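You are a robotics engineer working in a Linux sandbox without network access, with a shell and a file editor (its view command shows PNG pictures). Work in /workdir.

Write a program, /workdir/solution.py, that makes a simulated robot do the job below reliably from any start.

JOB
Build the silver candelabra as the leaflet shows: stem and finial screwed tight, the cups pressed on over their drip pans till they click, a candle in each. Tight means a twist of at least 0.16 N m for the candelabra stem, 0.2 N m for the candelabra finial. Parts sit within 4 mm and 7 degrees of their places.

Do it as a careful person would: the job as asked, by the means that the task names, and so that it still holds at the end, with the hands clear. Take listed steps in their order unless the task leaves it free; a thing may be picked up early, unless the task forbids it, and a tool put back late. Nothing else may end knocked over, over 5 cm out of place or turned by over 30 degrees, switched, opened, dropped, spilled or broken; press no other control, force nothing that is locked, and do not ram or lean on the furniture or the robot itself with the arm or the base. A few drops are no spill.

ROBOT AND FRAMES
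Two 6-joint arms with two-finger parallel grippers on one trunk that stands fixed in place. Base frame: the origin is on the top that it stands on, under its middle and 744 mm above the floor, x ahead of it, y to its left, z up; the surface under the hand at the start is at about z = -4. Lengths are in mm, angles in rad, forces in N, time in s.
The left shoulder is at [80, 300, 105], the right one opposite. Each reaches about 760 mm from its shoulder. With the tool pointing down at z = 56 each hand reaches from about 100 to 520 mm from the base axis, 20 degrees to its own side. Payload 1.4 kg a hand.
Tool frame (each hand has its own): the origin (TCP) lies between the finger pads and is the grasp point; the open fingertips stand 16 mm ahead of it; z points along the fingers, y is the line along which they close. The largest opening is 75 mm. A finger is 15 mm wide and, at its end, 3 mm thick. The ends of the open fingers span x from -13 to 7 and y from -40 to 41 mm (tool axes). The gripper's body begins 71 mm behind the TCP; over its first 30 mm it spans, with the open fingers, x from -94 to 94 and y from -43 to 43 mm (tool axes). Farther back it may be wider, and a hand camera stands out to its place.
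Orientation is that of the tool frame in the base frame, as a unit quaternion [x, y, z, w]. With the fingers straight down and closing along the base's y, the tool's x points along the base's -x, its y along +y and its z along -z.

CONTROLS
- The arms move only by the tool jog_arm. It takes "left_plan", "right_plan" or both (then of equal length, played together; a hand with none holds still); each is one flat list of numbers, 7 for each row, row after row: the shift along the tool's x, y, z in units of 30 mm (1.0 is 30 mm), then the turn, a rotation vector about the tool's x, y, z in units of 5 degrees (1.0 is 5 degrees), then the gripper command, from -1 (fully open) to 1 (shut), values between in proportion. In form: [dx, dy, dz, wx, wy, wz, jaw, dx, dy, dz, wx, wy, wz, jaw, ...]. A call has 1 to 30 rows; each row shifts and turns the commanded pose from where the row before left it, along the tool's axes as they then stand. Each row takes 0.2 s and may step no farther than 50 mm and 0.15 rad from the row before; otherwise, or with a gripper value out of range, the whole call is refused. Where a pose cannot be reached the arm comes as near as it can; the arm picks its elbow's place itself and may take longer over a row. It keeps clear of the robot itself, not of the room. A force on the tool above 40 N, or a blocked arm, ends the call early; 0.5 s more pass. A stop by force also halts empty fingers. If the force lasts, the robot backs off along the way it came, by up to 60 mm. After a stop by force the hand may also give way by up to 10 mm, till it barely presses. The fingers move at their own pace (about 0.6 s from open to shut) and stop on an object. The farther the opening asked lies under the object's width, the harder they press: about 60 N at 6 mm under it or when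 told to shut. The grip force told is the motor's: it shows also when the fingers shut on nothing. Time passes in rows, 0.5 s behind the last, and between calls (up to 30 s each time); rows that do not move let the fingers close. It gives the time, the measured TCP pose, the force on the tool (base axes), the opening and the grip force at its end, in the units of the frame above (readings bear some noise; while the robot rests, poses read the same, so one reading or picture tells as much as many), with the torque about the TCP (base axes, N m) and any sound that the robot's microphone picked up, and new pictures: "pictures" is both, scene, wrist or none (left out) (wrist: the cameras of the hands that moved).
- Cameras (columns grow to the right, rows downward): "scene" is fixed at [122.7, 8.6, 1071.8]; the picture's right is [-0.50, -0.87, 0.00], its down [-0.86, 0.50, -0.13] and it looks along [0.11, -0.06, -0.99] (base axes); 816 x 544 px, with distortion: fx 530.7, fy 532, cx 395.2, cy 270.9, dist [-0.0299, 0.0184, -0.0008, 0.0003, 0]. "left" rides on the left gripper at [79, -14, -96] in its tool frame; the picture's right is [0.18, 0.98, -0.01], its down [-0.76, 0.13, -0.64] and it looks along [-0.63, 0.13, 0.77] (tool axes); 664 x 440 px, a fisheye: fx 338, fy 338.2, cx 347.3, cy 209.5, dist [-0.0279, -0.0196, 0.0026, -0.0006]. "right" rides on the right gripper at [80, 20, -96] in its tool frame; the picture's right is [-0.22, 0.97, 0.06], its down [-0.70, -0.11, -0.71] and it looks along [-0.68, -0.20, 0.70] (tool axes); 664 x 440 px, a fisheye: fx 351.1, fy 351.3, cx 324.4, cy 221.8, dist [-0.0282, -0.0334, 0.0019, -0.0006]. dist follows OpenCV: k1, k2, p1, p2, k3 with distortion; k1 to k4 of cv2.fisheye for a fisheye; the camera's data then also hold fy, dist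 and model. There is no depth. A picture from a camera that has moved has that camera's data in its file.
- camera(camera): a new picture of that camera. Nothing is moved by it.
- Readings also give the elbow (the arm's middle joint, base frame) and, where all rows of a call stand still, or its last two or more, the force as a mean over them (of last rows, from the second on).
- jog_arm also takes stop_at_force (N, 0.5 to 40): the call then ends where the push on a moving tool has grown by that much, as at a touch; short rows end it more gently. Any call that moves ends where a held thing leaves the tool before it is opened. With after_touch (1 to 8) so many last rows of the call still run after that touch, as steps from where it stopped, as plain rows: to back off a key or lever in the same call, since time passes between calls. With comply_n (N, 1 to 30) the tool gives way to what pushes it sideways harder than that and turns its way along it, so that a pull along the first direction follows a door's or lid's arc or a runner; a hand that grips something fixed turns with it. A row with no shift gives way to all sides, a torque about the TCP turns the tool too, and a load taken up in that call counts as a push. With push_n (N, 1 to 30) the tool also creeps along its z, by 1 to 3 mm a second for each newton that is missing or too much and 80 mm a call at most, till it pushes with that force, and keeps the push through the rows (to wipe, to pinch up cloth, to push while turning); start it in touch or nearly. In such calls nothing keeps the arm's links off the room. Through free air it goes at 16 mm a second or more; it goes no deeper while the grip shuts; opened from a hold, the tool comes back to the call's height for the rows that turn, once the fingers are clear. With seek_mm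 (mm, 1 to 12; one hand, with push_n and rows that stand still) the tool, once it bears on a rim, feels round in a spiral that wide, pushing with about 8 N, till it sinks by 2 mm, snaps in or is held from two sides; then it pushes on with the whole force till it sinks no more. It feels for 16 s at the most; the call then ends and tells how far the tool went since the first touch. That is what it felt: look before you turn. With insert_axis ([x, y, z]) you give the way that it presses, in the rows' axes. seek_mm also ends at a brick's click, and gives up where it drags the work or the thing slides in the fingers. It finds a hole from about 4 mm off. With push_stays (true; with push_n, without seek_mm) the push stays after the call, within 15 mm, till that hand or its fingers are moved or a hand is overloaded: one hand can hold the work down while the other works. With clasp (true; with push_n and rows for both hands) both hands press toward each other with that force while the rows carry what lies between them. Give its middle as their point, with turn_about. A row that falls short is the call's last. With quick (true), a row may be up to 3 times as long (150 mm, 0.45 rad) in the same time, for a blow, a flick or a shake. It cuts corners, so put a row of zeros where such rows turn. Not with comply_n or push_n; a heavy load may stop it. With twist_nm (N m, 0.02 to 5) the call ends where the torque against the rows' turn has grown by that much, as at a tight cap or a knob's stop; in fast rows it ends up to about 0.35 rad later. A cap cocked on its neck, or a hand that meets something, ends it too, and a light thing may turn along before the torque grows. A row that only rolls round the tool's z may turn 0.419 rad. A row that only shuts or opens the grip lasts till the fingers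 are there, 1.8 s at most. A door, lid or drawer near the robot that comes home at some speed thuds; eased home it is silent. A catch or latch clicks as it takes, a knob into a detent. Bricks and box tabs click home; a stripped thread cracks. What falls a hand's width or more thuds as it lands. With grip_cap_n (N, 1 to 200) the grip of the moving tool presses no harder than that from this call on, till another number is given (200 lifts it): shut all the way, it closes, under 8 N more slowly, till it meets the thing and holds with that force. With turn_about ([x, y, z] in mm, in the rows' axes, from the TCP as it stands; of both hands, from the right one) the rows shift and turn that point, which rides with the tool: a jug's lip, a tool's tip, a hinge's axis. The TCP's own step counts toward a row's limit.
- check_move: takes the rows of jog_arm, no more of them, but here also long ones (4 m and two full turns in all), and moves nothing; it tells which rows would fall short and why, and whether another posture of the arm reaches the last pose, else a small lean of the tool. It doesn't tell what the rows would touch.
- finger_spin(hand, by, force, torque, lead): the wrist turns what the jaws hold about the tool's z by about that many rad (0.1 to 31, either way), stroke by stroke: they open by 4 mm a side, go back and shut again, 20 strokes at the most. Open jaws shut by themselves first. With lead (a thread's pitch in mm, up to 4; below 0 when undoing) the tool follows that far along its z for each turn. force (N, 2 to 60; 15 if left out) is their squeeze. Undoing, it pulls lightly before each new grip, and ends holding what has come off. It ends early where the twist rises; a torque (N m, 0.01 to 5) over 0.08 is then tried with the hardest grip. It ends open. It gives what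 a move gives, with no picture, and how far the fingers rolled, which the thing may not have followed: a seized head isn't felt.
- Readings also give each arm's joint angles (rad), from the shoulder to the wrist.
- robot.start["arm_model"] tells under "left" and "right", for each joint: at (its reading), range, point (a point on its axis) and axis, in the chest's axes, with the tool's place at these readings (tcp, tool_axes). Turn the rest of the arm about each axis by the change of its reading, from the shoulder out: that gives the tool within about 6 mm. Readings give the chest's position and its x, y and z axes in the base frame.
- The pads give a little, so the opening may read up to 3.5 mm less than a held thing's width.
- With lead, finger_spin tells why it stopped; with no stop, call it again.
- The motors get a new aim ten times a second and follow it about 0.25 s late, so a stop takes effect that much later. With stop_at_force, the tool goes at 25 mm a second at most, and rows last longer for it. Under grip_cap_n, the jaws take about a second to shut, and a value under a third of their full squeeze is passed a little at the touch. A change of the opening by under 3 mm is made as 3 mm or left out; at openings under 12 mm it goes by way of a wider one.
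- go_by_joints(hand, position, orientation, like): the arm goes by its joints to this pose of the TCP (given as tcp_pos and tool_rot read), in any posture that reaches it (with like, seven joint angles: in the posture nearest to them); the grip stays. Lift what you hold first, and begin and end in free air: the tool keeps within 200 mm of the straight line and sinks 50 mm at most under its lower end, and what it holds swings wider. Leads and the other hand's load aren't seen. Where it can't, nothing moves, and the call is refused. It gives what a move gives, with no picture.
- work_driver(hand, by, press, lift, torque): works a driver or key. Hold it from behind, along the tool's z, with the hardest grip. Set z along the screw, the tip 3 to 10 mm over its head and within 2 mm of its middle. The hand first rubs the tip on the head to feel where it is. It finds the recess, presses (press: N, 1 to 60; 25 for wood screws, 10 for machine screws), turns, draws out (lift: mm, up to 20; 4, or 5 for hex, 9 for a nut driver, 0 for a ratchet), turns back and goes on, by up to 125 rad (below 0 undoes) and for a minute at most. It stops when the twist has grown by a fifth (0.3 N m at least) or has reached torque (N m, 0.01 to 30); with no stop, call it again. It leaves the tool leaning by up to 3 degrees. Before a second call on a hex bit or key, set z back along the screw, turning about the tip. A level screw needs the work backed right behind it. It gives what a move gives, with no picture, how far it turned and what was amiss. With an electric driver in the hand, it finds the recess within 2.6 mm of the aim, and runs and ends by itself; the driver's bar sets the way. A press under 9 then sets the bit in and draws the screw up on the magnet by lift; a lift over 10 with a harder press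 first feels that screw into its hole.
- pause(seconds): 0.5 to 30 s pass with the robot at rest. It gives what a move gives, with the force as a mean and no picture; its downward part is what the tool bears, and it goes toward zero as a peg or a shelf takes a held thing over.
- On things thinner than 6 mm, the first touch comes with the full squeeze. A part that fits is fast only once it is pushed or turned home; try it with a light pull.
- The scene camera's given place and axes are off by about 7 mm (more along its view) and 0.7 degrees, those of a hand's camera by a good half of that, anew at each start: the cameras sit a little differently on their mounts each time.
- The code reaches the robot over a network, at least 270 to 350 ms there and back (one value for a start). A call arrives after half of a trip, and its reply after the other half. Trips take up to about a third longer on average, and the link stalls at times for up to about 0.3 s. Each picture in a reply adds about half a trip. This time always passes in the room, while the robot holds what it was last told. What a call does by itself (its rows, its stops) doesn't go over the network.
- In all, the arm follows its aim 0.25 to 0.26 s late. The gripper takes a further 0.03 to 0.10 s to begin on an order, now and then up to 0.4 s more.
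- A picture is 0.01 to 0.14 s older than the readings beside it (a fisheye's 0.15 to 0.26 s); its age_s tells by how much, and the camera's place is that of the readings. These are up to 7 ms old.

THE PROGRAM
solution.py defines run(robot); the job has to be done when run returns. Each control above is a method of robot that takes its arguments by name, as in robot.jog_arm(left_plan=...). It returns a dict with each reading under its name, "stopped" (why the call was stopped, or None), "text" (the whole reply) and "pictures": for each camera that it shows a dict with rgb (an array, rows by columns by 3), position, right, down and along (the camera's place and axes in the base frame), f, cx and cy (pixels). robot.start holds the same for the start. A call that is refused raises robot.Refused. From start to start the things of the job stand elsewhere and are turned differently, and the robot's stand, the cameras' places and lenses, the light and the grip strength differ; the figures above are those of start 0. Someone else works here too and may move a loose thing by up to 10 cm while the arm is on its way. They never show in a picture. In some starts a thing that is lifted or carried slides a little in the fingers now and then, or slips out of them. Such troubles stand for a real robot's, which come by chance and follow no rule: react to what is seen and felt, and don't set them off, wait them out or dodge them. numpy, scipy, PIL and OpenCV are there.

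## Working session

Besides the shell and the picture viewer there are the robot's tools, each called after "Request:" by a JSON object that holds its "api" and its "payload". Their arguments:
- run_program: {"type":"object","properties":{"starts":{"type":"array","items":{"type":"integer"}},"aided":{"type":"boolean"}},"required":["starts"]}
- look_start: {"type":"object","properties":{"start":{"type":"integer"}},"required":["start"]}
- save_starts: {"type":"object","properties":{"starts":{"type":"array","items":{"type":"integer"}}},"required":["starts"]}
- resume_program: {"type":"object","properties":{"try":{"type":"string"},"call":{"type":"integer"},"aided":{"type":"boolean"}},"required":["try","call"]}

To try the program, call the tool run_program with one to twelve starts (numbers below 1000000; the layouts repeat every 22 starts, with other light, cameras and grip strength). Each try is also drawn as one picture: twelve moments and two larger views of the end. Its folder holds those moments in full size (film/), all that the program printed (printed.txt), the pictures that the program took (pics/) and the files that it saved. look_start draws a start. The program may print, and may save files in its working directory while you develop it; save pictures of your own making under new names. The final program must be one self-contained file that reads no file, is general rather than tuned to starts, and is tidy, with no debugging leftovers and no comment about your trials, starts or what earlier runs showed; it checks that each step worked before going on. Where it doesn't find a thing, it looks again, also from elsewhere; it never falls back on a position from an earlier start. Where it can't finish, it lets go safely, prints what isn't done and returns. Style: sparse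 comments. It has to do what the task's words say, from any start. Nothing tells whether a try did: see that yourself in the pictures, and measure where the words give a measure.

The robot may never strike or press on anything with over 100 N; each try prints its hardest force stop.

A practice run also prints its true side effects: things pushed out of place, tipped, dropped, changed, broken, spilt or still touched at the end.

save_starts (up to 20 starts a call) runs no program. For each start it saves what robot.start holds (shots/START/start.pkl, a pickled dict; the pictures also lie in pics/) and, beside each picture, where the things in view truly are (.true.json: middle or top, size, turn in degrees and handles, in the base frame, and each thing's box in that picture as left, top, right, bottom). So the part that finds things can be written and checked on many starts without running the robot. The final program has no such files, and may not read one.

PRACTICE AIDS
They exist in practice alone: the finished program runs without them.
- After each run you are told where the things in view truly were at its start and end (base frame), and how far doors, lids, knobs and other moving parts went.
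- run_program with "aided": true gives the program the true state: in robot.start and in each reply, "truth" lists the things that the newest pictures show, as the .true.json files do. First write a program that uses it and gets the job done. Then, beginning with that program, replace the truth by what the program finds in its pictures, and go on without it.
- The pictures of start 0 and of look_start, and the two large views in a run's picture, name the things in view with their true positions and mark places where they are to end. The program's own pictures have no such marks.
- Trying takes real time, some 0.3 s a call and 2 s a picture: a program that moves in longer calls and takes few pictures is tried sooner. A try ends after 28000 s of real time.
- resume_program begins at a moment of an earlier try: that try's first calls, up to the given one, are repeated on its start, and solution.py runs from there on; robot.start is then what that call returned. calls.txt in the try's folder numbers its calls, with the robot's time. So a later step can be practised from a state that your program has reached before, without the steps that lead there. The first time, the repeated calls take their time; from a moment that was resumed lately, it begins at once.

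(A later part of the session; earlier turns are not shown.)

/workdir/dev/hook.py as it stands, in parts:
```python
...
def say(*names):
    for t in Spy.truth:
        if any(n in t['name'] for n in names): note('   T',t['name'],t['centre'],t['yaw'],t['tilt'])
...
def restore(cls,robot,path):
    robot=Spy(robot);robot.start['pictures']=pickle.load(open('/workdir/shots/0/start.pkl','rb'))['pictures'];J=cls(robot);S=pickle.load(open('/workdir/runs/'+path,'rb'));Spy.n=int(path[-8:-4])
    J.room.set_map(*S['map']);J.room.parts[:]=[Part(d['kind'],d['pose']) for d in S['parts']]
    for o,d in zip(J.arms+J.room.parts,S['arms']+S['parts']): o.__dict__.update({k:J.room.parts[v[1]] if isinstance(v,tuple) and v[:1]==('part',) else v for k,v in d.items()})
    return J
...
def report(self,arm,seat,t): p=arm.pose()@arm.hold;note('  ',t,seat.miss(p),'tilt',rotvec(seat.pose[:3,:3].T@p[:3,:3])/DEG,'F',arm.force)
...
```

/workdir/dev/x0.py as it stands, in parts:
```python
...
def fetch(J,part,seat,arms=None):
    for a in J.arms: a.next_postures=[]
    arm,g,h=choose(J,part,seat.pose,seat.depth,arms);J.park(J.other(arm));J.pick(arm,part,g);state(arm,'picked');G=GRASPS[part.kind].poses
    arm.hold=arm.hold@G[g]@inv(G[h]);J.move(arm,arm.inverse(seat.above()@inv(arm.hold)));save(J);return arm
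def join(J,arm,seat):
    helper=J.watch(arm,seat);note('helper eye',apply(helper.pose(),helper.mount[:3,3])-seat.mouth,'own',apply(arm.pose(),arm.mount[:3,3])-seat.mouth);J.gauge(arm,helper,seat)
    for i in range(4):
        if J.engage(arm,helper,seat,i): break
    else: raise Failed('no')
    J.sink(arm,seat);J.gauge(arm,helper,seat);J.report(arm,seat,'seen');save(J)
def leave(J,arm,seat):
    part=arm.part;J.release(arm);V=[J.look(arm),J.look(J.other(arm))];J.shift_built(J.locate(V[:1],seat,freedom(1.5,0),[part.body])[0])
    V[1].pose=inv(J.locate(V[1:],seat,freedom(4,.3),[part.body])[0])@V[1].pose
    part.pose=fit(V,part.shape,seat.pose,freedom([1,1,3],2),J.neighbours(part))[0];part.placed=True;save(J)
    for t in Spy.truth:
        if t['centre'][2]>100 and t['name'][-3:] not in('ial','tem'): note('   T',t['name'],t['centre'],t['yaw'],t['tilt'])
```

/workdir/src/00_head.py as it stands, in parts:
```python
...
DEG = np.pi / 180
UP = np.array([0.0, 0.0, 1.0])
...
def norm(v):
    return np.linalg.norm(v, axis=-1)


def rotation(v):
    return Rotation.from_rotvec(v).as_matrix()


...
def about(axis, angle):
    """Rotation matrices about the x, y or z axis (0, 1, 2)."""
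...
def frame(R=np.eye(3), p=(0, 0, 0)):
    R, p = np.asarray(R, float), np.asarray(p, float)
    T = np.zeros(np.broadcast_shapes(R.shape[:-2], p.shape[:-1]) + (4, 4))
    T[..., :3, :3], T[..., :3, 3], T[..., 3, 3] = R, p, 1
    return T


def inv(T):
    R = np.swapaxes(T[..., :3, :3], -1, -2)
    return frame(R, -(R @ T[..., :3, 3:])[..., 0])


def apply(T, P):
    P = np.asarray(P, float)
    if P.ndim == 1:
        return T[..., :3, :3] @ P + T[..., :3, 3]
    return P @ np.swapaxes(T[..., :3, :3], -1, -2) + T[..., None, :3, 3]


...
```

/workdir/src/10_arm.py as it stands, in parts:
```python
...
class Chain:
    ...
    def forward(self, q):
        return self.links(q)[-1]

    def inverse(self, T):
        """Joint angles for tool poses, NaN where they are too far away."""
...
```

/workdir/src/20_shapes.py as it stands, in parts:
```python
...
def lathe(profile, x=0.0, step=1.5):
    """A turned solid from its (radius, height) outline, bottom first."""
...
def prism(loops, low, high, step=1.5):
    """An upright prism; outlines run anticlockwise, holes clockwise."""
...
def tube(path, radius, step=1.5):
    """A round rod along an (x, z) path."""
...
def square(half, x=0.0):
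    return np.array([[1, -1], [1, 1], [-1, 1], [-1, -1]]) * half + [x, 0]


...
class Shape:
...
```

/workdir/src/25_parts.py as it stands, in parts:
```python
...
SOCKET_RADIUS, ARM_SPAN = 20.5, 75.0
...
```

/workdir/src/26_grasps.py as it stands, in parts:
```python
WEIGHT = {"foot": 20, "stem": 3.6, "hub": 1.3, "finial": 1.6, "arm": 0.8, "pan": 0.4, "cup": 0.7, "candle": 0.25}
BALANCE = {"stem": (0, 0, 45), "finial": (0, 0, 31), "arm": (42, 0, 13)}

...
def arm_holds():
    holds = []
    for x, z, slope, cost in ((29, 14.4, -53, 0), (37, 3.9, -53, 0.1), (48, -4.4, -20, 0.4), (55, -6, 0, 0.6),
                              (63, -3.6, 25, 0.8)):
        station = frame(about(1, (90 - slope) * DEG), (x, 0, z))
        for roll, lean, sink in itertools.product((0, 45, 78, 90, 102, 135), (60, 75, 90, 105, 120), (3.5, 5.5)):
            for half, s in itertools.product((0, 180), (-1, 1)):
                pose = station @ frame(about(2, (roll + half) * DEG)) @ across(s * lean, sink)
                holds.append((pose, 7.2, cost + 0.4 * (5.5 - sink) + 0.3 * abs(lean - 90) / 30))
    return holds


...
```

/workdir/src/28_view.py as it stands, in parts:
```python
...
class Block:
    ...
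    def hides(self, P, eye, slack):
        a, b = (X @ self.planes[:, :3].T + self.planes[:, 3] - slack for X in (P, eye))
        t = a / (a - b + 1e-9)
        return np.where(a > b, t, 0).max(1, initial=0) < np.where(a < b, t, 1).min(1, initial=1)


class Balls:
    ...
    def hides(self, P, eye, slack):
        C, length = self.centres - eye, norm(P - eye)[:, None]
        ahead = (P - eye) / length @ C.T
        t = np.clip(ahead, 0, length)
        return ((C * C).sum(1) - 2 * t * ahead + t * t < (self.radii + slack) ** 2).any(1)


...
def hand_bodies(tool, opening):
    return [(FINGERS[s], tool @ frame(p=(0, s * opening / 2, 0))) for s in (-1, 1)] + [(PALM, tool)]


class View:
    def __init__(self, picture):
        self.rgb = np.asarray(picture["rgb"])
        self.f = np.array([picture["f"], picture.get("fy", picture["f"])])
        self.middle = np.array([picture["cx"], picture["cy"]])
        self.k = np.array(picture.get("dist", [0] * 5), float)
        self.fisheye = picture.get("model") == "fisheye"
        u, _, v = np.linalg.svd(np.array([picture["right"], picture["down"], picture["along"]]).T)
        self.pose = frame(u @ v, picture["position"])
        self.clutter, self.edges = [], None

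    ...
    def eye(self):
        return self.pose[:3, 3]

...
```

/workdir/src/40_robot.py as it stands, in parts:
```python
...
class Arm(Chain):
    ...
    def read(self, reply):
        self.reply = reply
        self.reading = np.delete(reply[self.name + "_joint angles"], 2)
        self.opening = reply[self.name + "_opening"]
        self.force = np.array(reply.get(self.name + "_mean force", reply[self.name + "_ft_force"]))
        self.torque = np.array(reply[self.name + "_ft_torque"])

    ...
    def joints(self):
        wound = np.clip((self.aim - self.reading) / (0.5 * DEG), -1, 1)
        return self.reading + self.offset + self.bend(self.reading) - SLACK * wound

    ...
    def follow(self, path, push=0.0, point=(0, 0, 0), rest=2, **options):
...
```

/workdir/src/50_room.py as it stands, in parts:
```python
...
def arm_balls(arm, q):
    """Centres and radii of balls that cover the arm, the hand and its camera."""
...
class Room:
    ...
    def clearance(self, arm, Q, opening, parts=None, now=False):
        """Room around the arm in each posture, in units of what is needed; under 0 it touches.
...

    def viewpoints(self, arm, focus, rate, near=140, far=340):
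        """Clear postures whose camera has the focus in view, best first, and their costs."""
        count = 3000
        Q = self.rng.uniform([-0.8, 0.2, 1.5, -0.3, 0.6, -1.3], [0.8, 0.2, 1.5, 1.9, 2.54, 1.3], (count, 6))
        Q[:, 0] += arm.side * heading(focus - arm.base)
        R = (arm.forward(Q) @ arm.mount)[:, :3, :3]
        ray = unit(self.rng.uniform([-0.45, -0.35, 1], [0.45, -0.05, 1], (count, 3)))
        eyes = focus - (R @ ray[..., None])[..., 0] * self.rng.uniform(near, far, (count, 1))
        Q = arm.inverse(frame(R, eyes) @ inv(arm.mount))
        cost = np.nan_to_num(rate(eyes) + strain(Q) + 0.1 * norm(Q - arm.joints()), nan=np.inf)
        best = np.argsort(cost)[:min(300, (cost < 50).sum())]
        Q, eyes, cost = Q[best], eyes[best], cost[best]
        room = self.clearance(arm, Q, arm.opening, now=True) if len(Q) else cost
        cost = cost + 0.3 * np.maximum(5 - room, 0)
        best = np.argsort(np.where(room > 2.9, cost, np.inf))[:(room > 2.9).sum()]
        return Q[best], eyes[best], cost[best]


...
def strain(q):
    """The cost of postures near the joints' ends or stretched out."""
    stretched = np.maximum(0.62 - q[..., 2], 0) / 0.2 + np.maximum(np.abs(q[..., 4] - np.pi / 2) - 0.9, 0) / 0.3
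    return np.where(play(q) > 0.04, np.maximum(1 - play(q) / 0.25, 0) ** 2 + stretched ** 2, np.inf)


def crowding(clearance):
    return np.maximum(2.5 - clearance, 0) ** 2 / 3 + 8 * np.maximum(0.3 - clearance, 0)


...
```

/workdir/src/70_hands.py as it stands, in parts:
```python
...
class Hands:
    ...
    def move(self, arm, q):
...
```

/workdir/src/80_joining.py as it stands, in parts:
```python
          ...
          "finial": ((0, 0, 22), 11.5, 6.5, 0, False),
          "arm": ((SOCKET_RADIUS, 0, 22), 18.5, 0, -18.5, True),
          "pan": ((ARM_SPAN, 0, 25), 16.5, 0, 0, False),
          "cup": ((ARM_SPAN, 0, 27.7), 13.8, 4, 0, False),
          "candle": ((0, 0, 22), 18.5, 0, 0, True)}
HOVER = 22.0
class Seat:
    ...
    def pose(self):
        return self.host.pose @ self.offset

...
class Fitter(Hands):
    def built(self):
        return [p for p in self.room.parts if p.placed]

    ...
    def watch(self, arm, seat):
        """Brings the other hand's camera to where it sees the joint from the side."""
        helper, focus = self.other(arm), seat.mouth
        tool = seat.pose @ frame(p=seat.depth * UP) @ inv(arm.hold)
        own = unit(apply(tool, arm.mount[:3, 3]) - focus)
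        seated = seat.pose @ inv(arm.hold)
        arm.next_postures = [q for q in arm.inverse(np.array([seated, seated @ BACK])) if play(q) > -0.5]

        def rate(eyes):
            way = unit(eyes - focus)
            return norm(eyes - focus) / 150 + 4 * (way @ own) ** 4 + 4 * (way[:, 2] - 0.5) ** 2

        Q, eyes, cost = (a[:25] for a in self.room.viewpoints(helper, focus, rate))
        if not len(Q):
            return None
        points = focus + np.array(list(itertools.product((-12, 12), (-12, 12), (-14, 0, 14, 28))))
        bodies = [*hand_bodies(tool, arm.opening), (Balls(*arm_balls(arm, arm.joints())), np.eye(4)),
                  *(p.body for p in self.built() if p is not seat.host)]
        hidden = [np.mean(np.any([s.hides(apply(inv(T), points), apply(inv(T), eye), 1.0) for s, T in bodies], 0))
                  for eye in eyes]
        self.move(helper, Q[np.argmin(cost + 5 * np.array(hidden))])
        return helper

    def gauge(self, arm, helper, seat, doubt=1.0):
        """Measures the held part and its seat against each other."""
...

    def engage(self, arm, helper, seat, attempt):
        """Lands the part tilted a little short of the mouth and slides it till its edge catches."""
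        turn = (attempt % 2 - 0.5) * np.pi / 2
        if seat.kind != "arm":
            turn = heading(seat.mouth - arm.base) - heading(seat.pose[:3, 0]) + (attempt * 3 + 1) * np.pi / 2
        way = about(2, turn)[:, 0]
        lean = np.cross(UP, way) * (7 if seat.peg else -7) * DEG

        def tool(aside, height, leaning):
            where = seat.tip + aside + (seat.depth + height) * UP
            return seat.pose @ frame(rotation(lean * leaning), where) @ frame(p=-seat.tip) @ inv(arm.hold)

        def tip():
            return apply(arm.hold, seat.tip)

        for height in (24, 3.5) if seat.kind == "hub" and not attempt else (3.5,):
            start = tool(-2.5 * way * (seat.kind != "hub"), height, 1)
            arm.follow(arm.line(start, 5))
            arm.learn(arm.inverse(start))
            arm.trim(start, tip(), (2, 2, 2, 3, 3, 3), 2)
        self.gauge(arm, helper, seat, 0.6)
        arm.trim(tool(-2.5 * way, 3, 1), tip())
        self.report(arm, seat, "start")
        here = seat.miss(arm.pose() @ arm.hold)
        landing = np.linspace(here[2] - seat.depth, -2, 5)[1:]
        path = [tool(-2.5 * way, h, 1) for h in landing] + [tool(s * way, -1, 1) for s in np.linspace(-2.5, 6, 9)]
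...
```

View /tmp/m.png

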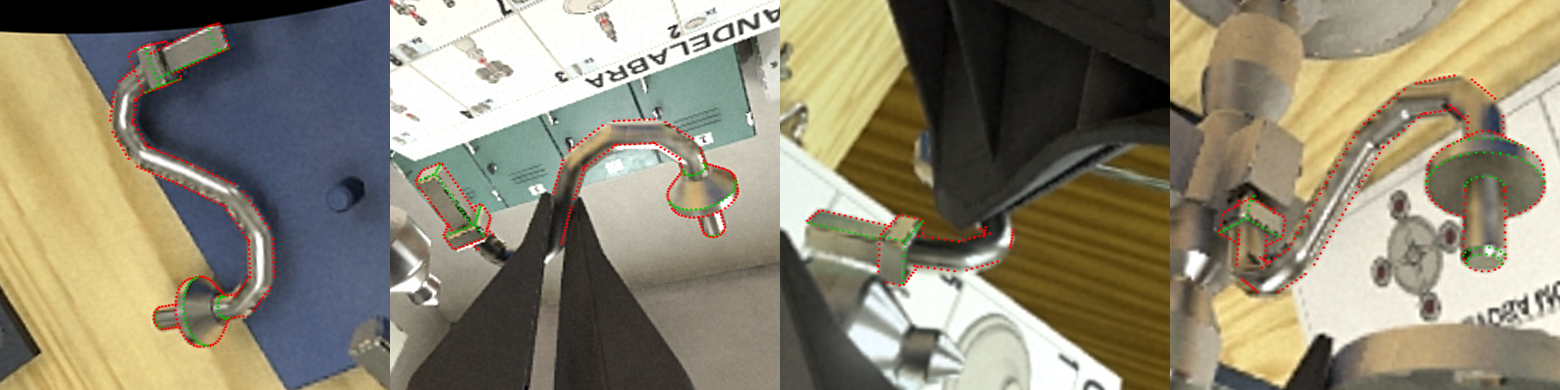

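```bash
cd /workdir && export OMP_NUM_THREADS=1 && python3 - <<'EOF'
p='src/25_parts.py';s=open(p).read()
a=s.index('    "arm"');b=s.index('    "pan"')
s=s[:a]+'''    "arm": Shape(prism([square(3.5)], -19.8, 1), prism([square(5.7)], 0, 6.1),
                 tube([(0, 4), (3, 16.6), (11, 22.8), (22, 20.8), (30.6, 9.2), (42.2, -5), (55.8, -9.1),
                       (68.4, -4.1), (ARM_SPAN, 5.6), (ARM_SPAN, 15)], 3.6),
                 lathe([(0, 12.7), (3.6, 12.7), (10.9, 20.4), (10.9, 23.5), (3.6, 23.5), (3.6, 38.7), (3, 39.7),
                        (0, 39.7)], ARM_SPAN)),
'''+s[b:]
open(p,'w').write(s)
p='src/26_grasps.py';s=open(p).read()
s=s.replace("""((29, 14.4, -53, 0), (37, 3.9, -53, 0.1), (48, -4.4, -20, 0.4), (55, -6, 0, 0.6),
                              (63, -3.6, 25, 0.8))""","""((30, 9.9, -52, 0), (37, 1.3, -51, 0.1), (49, -7, -17, 0.4), (55.8, -9, 0, 0.6),
                              (62, -6.6, 22, 0.8))""").replace("(42, 0, 13)","(42, 0, 10)")
open(p,'w').write(s)
p='src/80_joining.py';s=open(p).read()
s=s.replace("18.5, 0, -18.5, True","19.8, 0, -19.8, True").replace("(ARM_SPAN, 0, 25), 16.5","(ARM_SPAN, 0, 23.5), 16.2").replace("(ARM_SPAN, 0, 27.7), 13.8, 4","(ARM_SPAN, 0, 25.8), 13.9, 3").replace("((0, 0, 22), 18.5, 0, 0, True)","((0, 0, 20), 18, 0, 0, True)")
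a=s.index("        points = focus +");b=s.index("        self.move(helper")
s=s[:a]+'''        points = np.vstack([apply(tool @ arm.hold, arm.part.shape.sparse), apply(seat.host.pose, seat.host.shape.sparse)])
        weights = np.exp(-norm(points - focus) / 20)
        bodies = [*hand_bodies(tool, arm.opening), (Balls(*arm_balls(arm, arm.joints())), np.eye(4)),
                  *(p.body for p in self.built() if p is not seat.host)]
        hidden = [np.average(concealed(points, eye, bodies + hand_bodies(helper.forward(q), helper.opening), 3),
                             weights=weights) for q, eye in zip(Q, eyes)]
'''+s[b:]
s=s.replace("cost + 5 * np.array(hidden)","cost + 8 * np.array(hidden)").replace("a[:25] for a","a[:60] for a")
a=s.index("        turn = (attempt % 2");b=s.index("        def tip():")
s=s[:a]+'''        def tool(aside, height, leaning):
            where = seat.tip + aside + (seat.depth + height) * UP
            lean = rotation(np.cross(UP, way) * (7 if seat.peg else -7) * DEG * leaning)
            return seat.pose @ frame(lean, where) @ frame(p=-seat.tip) @ inv(arm.hold)

        ways = []
        for turn in (-45, 45, 0, -90, 90) if seat.kind == "arm" else range(0, 360, 45):
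            way = about(2, turn * DEG)[:, 0]
            Q = arm.inverse(np.array([tool(-3 * way, 4, 1), tool(4 * way, -5, 1)]))
            cost = strain(Q).max()
            if cost < 99:
                cost += crowding(self.room.clearance(arm, Q, arm.opening, self.built()).min() - 0.5)
            ways.append((cost + sum(1 + way @ old for old in tried) + len(ways) / 100, way))
        way = min(ways, key=lambda w: w[0])[1]
        tried.append(way)

'''+s[b:]
s=s.replace("seat, attempt):","seat, tried):").replace("and not attempt","and len(tried) == 1")
open(p,'w').write(s)
p='src/28_view.py';s=open(p).read()
s=s.replace('''

class View:''','''

def concealed(P, eye, bodies, slack=1.0):
    return np.any([np.zeros(len(P), bool)] + [s.hides(apply(inv(T), P), apply(inv(T), eye), slack) for s, T in bodies], 0)


class View:''')
open(p,'w').write(s)
p='src/50_room.py';s=open(p).read()
s=s.replace("[-0.45, -0.35, 1], [0.45, -0.05, 1]","[-0.45, -0.42, 1], [0.45, -0.15, 1]").replace("near=140","near=165")
open(p,'w').write(s)
p='dev/x0.py';s=open(p).read()
s=s.replace("    for i in range(4):\n        if J.engage(arm,helper,seat,i)","    tried=[]\n    for i in range(4):\n        if J.engage(arm,helper,seat,tried)")
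open(p,'w').write(s)
EOF
cat > dev/x2.py <<'EOF'
def run(robot):
    J=restore(Fitter,robot,'021_start0/s0376.pkl');P=J.room.parts;foot,stem,hub,fin=P[:4];L,R=J.arms
    b=[p for p in P if p.kind=='arm'][1];b.pose=b.pose@frame(p=2*UP);s=Seat('cup',b);a=R;cup=a.part
    for i in range(2): J.gauge(a,L,s,2)
    J.report(a,s,'seen');say('cup','pan')
    for f in (0,5,9,13,17,21,25,29,0):
        a.drive=np.zeros(6);a.follow([a.joints()]*3,f,apply(a.hold,s.tip));J.report(a,s,'push %d o%.1f'%(f,a.opening))
        if a.reply.get('heard'): a.follow([a.joints()]*3);break
    J.gauge(a,L,s,2);J.report(a,s,'seen');leave(J,a,s)
    p=[p for p in P if p.kind=='candle'][0];s=Seat('candle',cup);a=fetch(J,p,s);join(J,a,s);leave(J,a,s)
EOF
sh dev/build.sh x0 x2 && python3 dev/mock.py 021_start0/s0376.pkl 2>&1 | tail -8;grep "pick \|helper" /tmp/mock/log.txt | cut -c1-170 | head
```

```text
mock ok
396 t31 candle left pick 0.4 both 1.6 12 [-0.3  0.3 -0.9  0.5 -0.8 -0.4]
396 t31 candle right pick 0.0 both 0.8 6 [-0.5 -0.4 -0.8  0.5  0.6 -0.6]
411 t57 helper eye [-108.4  137.3   52.9] own [-106.2  -80.8   87.7]
```

```bash
cd /workdir && ls src dev runs | head -100 && wc -l src/* dev/*.py
```

```text
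dev:
P0.pkl
V0.pkl
armfit.py
ba.py
ba2.py
base.py
build.sh
cal.py
cam.py
e1.py
e2.py
e3.py
e4.py
e5.py
e6.py
e7.py
e8.py
e9.py
ex.sh
grid.py
h.py
hook.py
kin.py
kk.py
lag.py
lib.py
mock.py
mont.py
p0.py
ring.py
sfm.py
shapefit.py
tr.py
x0.py
x1.py
x2.py
x3.py
xd.py

runs:
003_start0
004_start0
004_start4
005_start0
006_start0
007_start0
008_start0
009_start0
010_start0
011_start0
012_start0
013_start0
013_start7
014_start7
015_start0
016_start0
017_start0
018_start0
019_start0
020_start0
021_start0

src:
00_head.py
10_arm.py
20_shapes.py
25_parts.py
26_grasps.py
28_view.py
30_fit.py
40_robot.py
50_room.py
70_hands.py
80_joining.py
    92 src/00_head.py
    59 src/10_arm.py
   143 src/20_shapes.py
    30 src/25_parts.py
    69 src/26_grasps.py
   100 src/28_view.py
   108 src/30_fit.py
   139 src/40_robot.py
   166 src/50_room.py
    69 src/70_hands.py
   159 src/80_joining.py
    22 dev/armfit.py
    69 dev/ba.py
    15 dev/ba2.py
    34 dev/base.py
   104 dev/cal.py
    28 dev/cam.py
    46 dev/e1.py
    23 dev/e2.py
    29 dev/e3.py
    40 dev/e4.py
    14 dev/e5.py
     6 dev/e6.py
     8 dev/e7.py
     7 dev/e8.py
    21 dev/e9.py
    14 dev/grid.py
    92 dev/h.py
    69 dev/hook.py
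    35 dev/kin.py
    21 dev/kk.py
    18 dev/lag.py
    19 dev/lib.py
    22 dev/mock.py
    10 dev/mont.py
    17 dev/p0.py
    23 dev/ring.py
    39 dev/sfm.py
    28 dev/shapefit.py
     9 dev/tr.py
   103 dev/x0.py
     7 dev/x1.py
    10 dev/x2.py
    18 dev/x3.py
    11 dev/xd.py
  2165 total
```

Request:
{"api": "resume_program", "payload": {"try": "021_start0", "call": 376, "aided": true}}

```text
refused: call: 1 to 375 in that try
```

```bash
cd /workdir && tail -3 runs/021_start0/calls.txt | cut -c1-200; ls runs/021_start0/*.pkl | grep s0; cat dev/hook.py dev/x2.py dev/build.sh
```

```text
373 882.9 s jog_arm
374 883.9 s jog_arm
375 885.3 s jog_arm
runs/021_start0/s0267.pkl
runs/021_start0/s0281.pkl
runs/021_start0/s0286.pkl
runs/021_start0/s0298.pkl
runs/021_start0/s0314.pkl
runs/021_start0/s0319.pkl
runs/021_start0/s0331.pkl
runs/021_start0/s0376.pkl


import pickle,time,os
np.set_printoptions(precision=1,suppress=True,linewidth=200)
def overlay(v,bodies,n=330,others=()):
    P,T,w=visible_edges(v,bodies,[*others,*v.clutter]);A=np.vstack([apply(p,s.sparse) for s,p in bodies]);P0=(A.min(0)+A.max(0))/2
    z=unit(P0-v.eye);x=unit(np.cross(v.pose[:3,1],z));y=np.cross(z,x);Dd=norm(P0-v.eye)
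    pr=lambda Q:np.c_[Q@x,Q@y]*(Dd/(Q@z))[:,None]
    half=np.abs(pr(A-v.eye)).max()*1.15
    g=np.linspace(-half,half,n);uv=v.project(P0+g[None,:,None]*x+g[:,None,None]*y).astype(np.float32)
    im=cv2.remap(np.ascontiguousarray(v.rgb[...,::-1]),uv[...,0],uv[...,1],cv2.INTER_CUBIC)
    for a,b in zip((pr(P-v.eye)/half+1)/2*(n-1),w): cv2.circle(im,tuple(np.round(a*8).astype(int).tolist()),5,(0,0,255) if b==1 else (0,200,0),-1,cv2.LINE_AA,3)
    return im
class Spy:
    n=0;t0=time.time();truth=[];now=0;busy=0
    def __init__(s,robot): s.r=robot;s.start=dict(robot.start);s.Refused=robot.Refused
    def __getattr__(s,name):
        def f(**k):
            t=time.time();Spy.n+=1
            try: r=getattr(s.r,name)(**k)
            except s.Refused as e: note('!! refused',name,str(e)[:140]);raise
            Spy.busy+=time.time()-t;Spy.now=r.get('time',Spy.now)
            if r.get('pictures'): Spy.truth=r.get('truth') or []
            ex={a:b for a,b in r.items() if not a.startswith(('left_','right_','chest')) and a not in('text','time','pictures','truth','taken','arm_model') and 'joints allow' not in a and b}
            if ex: note('!!',str(ex)[:160])
            return r
        return f
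def note(*a):
    with open('log.txt','a') as f: print('%d t%.0f'%(Spy.n,Spy.now),*a,file=f)
def say(*names):
    for t in Spy.truth:
        if any(n in t['name'] for n in names): note('   T',t['name'],t['centre'],t['yaw'],t['tilt'])
def state(a,tag=''): note(a.name[0],tag,a.pose()[:3,3],'lag',(a.aim-a.reading)/DEG,'F',a.force,(a.torque*100).round().astype(int),'o',a.opening)
_fit=fit
def fit(views,group,pose,free,others=(),*a,**k):
    T,s=_fit(views,group,pose,free,others,*a,**k)
    if len(views)<3 and free.shape[1] and not k.get('thin',1)>1:
        g=[(group,np.eye(4))] if isinstance(group,Shape) else group;nm=[n for n in SHAPES if SHAPES[n] is g[-1][0]][0] if isinstance(group,Shape) else 'host'
        c=apply(g[-1][1],g[-1][0].centre);note('  fit%d'%len(views),nm,'%.2f'%s,apply(T,c)-apply(pose,c),rotvec(T[:3,:3]@pose[:3,:3].T)/DEG)
        for v in views: cv2.imwrite('f%04d_%s.jpg'%(getattr(v,'n',0),nm),overlay(v,[(sh,T@o) for sh,o in g],others=others))
    return T,s
_look=Hands.look
def look(self,arm):
    v=_look(self,arm);v.n=Spy.n
    pickle.dump(dict(pic=dict(arm.reply['pictures'][arm.name],rgb=cv2.imencode('.png',v.rgb[...,::-1])[1]),tool=arm.pose(),mount=arm.mount,opening=arm.opening,hold=arm.hold,held=arm.part and arm.part.kind,arm=arm.name,q=arm.joints(),offset=arm.offset,q2=self.other(arm).joints(),o2=self.other(arm).opening,truth=Spy.truth,parts=[(p.kind,p.pose,p.placed) for p in self.room.parts]),open('v%04d.pkl'%Spy.n,'wb'))
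    return v
Hands.look=look
def save(J):
    R=J.room;ix=lambda p:('part',R.parts.index(p)) if isinstance(p,Part) and p in R.parts else None if isinstance(p,Part) else p
    pickle.dump(dict(arms=[{k:ix(v) for k,v in a.__dict__.items() if k not in('robot','reply')} for a in J.arms],map=(R.table,(R.floor-R.table).astype(np.int8),R.heights.astype(np.int16)),
      parts=[{k:ix(v) for k,v in p.__dict__.items() if k not in('shape','views')} for p in R.parts]),open('s%04d.pkl'%Spy.n,'wb'))
def restore(cls,robot,path):
    robot=Spy(robot);robot.start['pictures']=pickle.load(open('/workdir/shots/0/start.pkl','rb'))['pictures'];J=cls(robot);S=pickle.load(open('/workdir/runs/'+path,'rb'));Spy.n=int(path[-8:-4])
    J.room.set_map(*S['map']);J.room.parts[:]=[Part(d['kind'],d['pose']) for d in S['parts']]
    for o,d in zip(J.arms+J.room.parts,S['arms']+S['parts']): o.__dict__.update({k:J.room.parts[v[1]] if isinstance(v,tuple) and v[:1]==('part',) else v for k,v in d.items()})
    return J
_send=Arm.send
def send(self,aims,rest=2,**o):
    try: _send(self,aims,rest,**o)
    finally:
        with open('sends.pkl','ab') as f: pickle.dump(dict(n=Spy.n,t=Spy.now,h=self.name,aim=self.aim,read=self.reading,q=self.joints(),F=self.force,M=self.torque,o=self.opening,jaw=self.jaw,g=self.reply[self.name+'_grasp_force'],rows=len(aims),rest=rest,held=self.part and self.part.kind),f)
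Arm.send=send
_settle=Arm.settle
def settle(self):
    a=self.reading;_settle(self);d=(self.reading-a)/DEG
    if np.abs(d).max()>1.8: note('settle moved',d,'lag',(self.aim-self.reading)/DEG)
Arm.settle=settle
def report(self,arm,seat,t): p=arm.pose()@arm.hold;note('  ',t,seat.miss(p),'tilt',rotvec(seat.pose[:3,:3].T@p[:3,:3])/DEG,'F',arm.force)
Fitter.report=report
def run(robot):
    J=restore(Fitter,robot,'021_start0/s0376.pkl');P=J.room.parts;foot,stem,hub,fin=P[:4];L,R=J.arms
    b=[p for p in P if p.kind=='arm'][1];b.pose=b.pose@frame(p=2*UP);s=Seat('cup',b);a=R;cup=a.part
    for i in range(2): J.gauge(a,L,s,2)
    J.report(a,s,'seen');say('cup','pan')
    for f in (0,5,9,13,17,21,25,29,0):
        a.drive=np.zeros(6);a.follow([a.joints()]*3,f,apply(a.hold,s.tip));J.report(a,s,'push %d o%.1f'%(f,a.opening))
        if a.reply.get('heard'): a.follow([a.joints()]*3);break
    J.gauge(a,L,s,2);J.report(a,s,'seen');leave(J,a,s)
    p=[p for p in P if p.kind=='candle'][0];s=Seat('candle',cup);a=fetch(J,p,s);join(J,a,s);leave(J,a,s)
cd /workdir; cat src/*.py dev/hook.py $(for f in $@; do echo dev/$f.py; done) > solution.py; python3 -c "import runpy;runpy.run_path('solution.py')"
```

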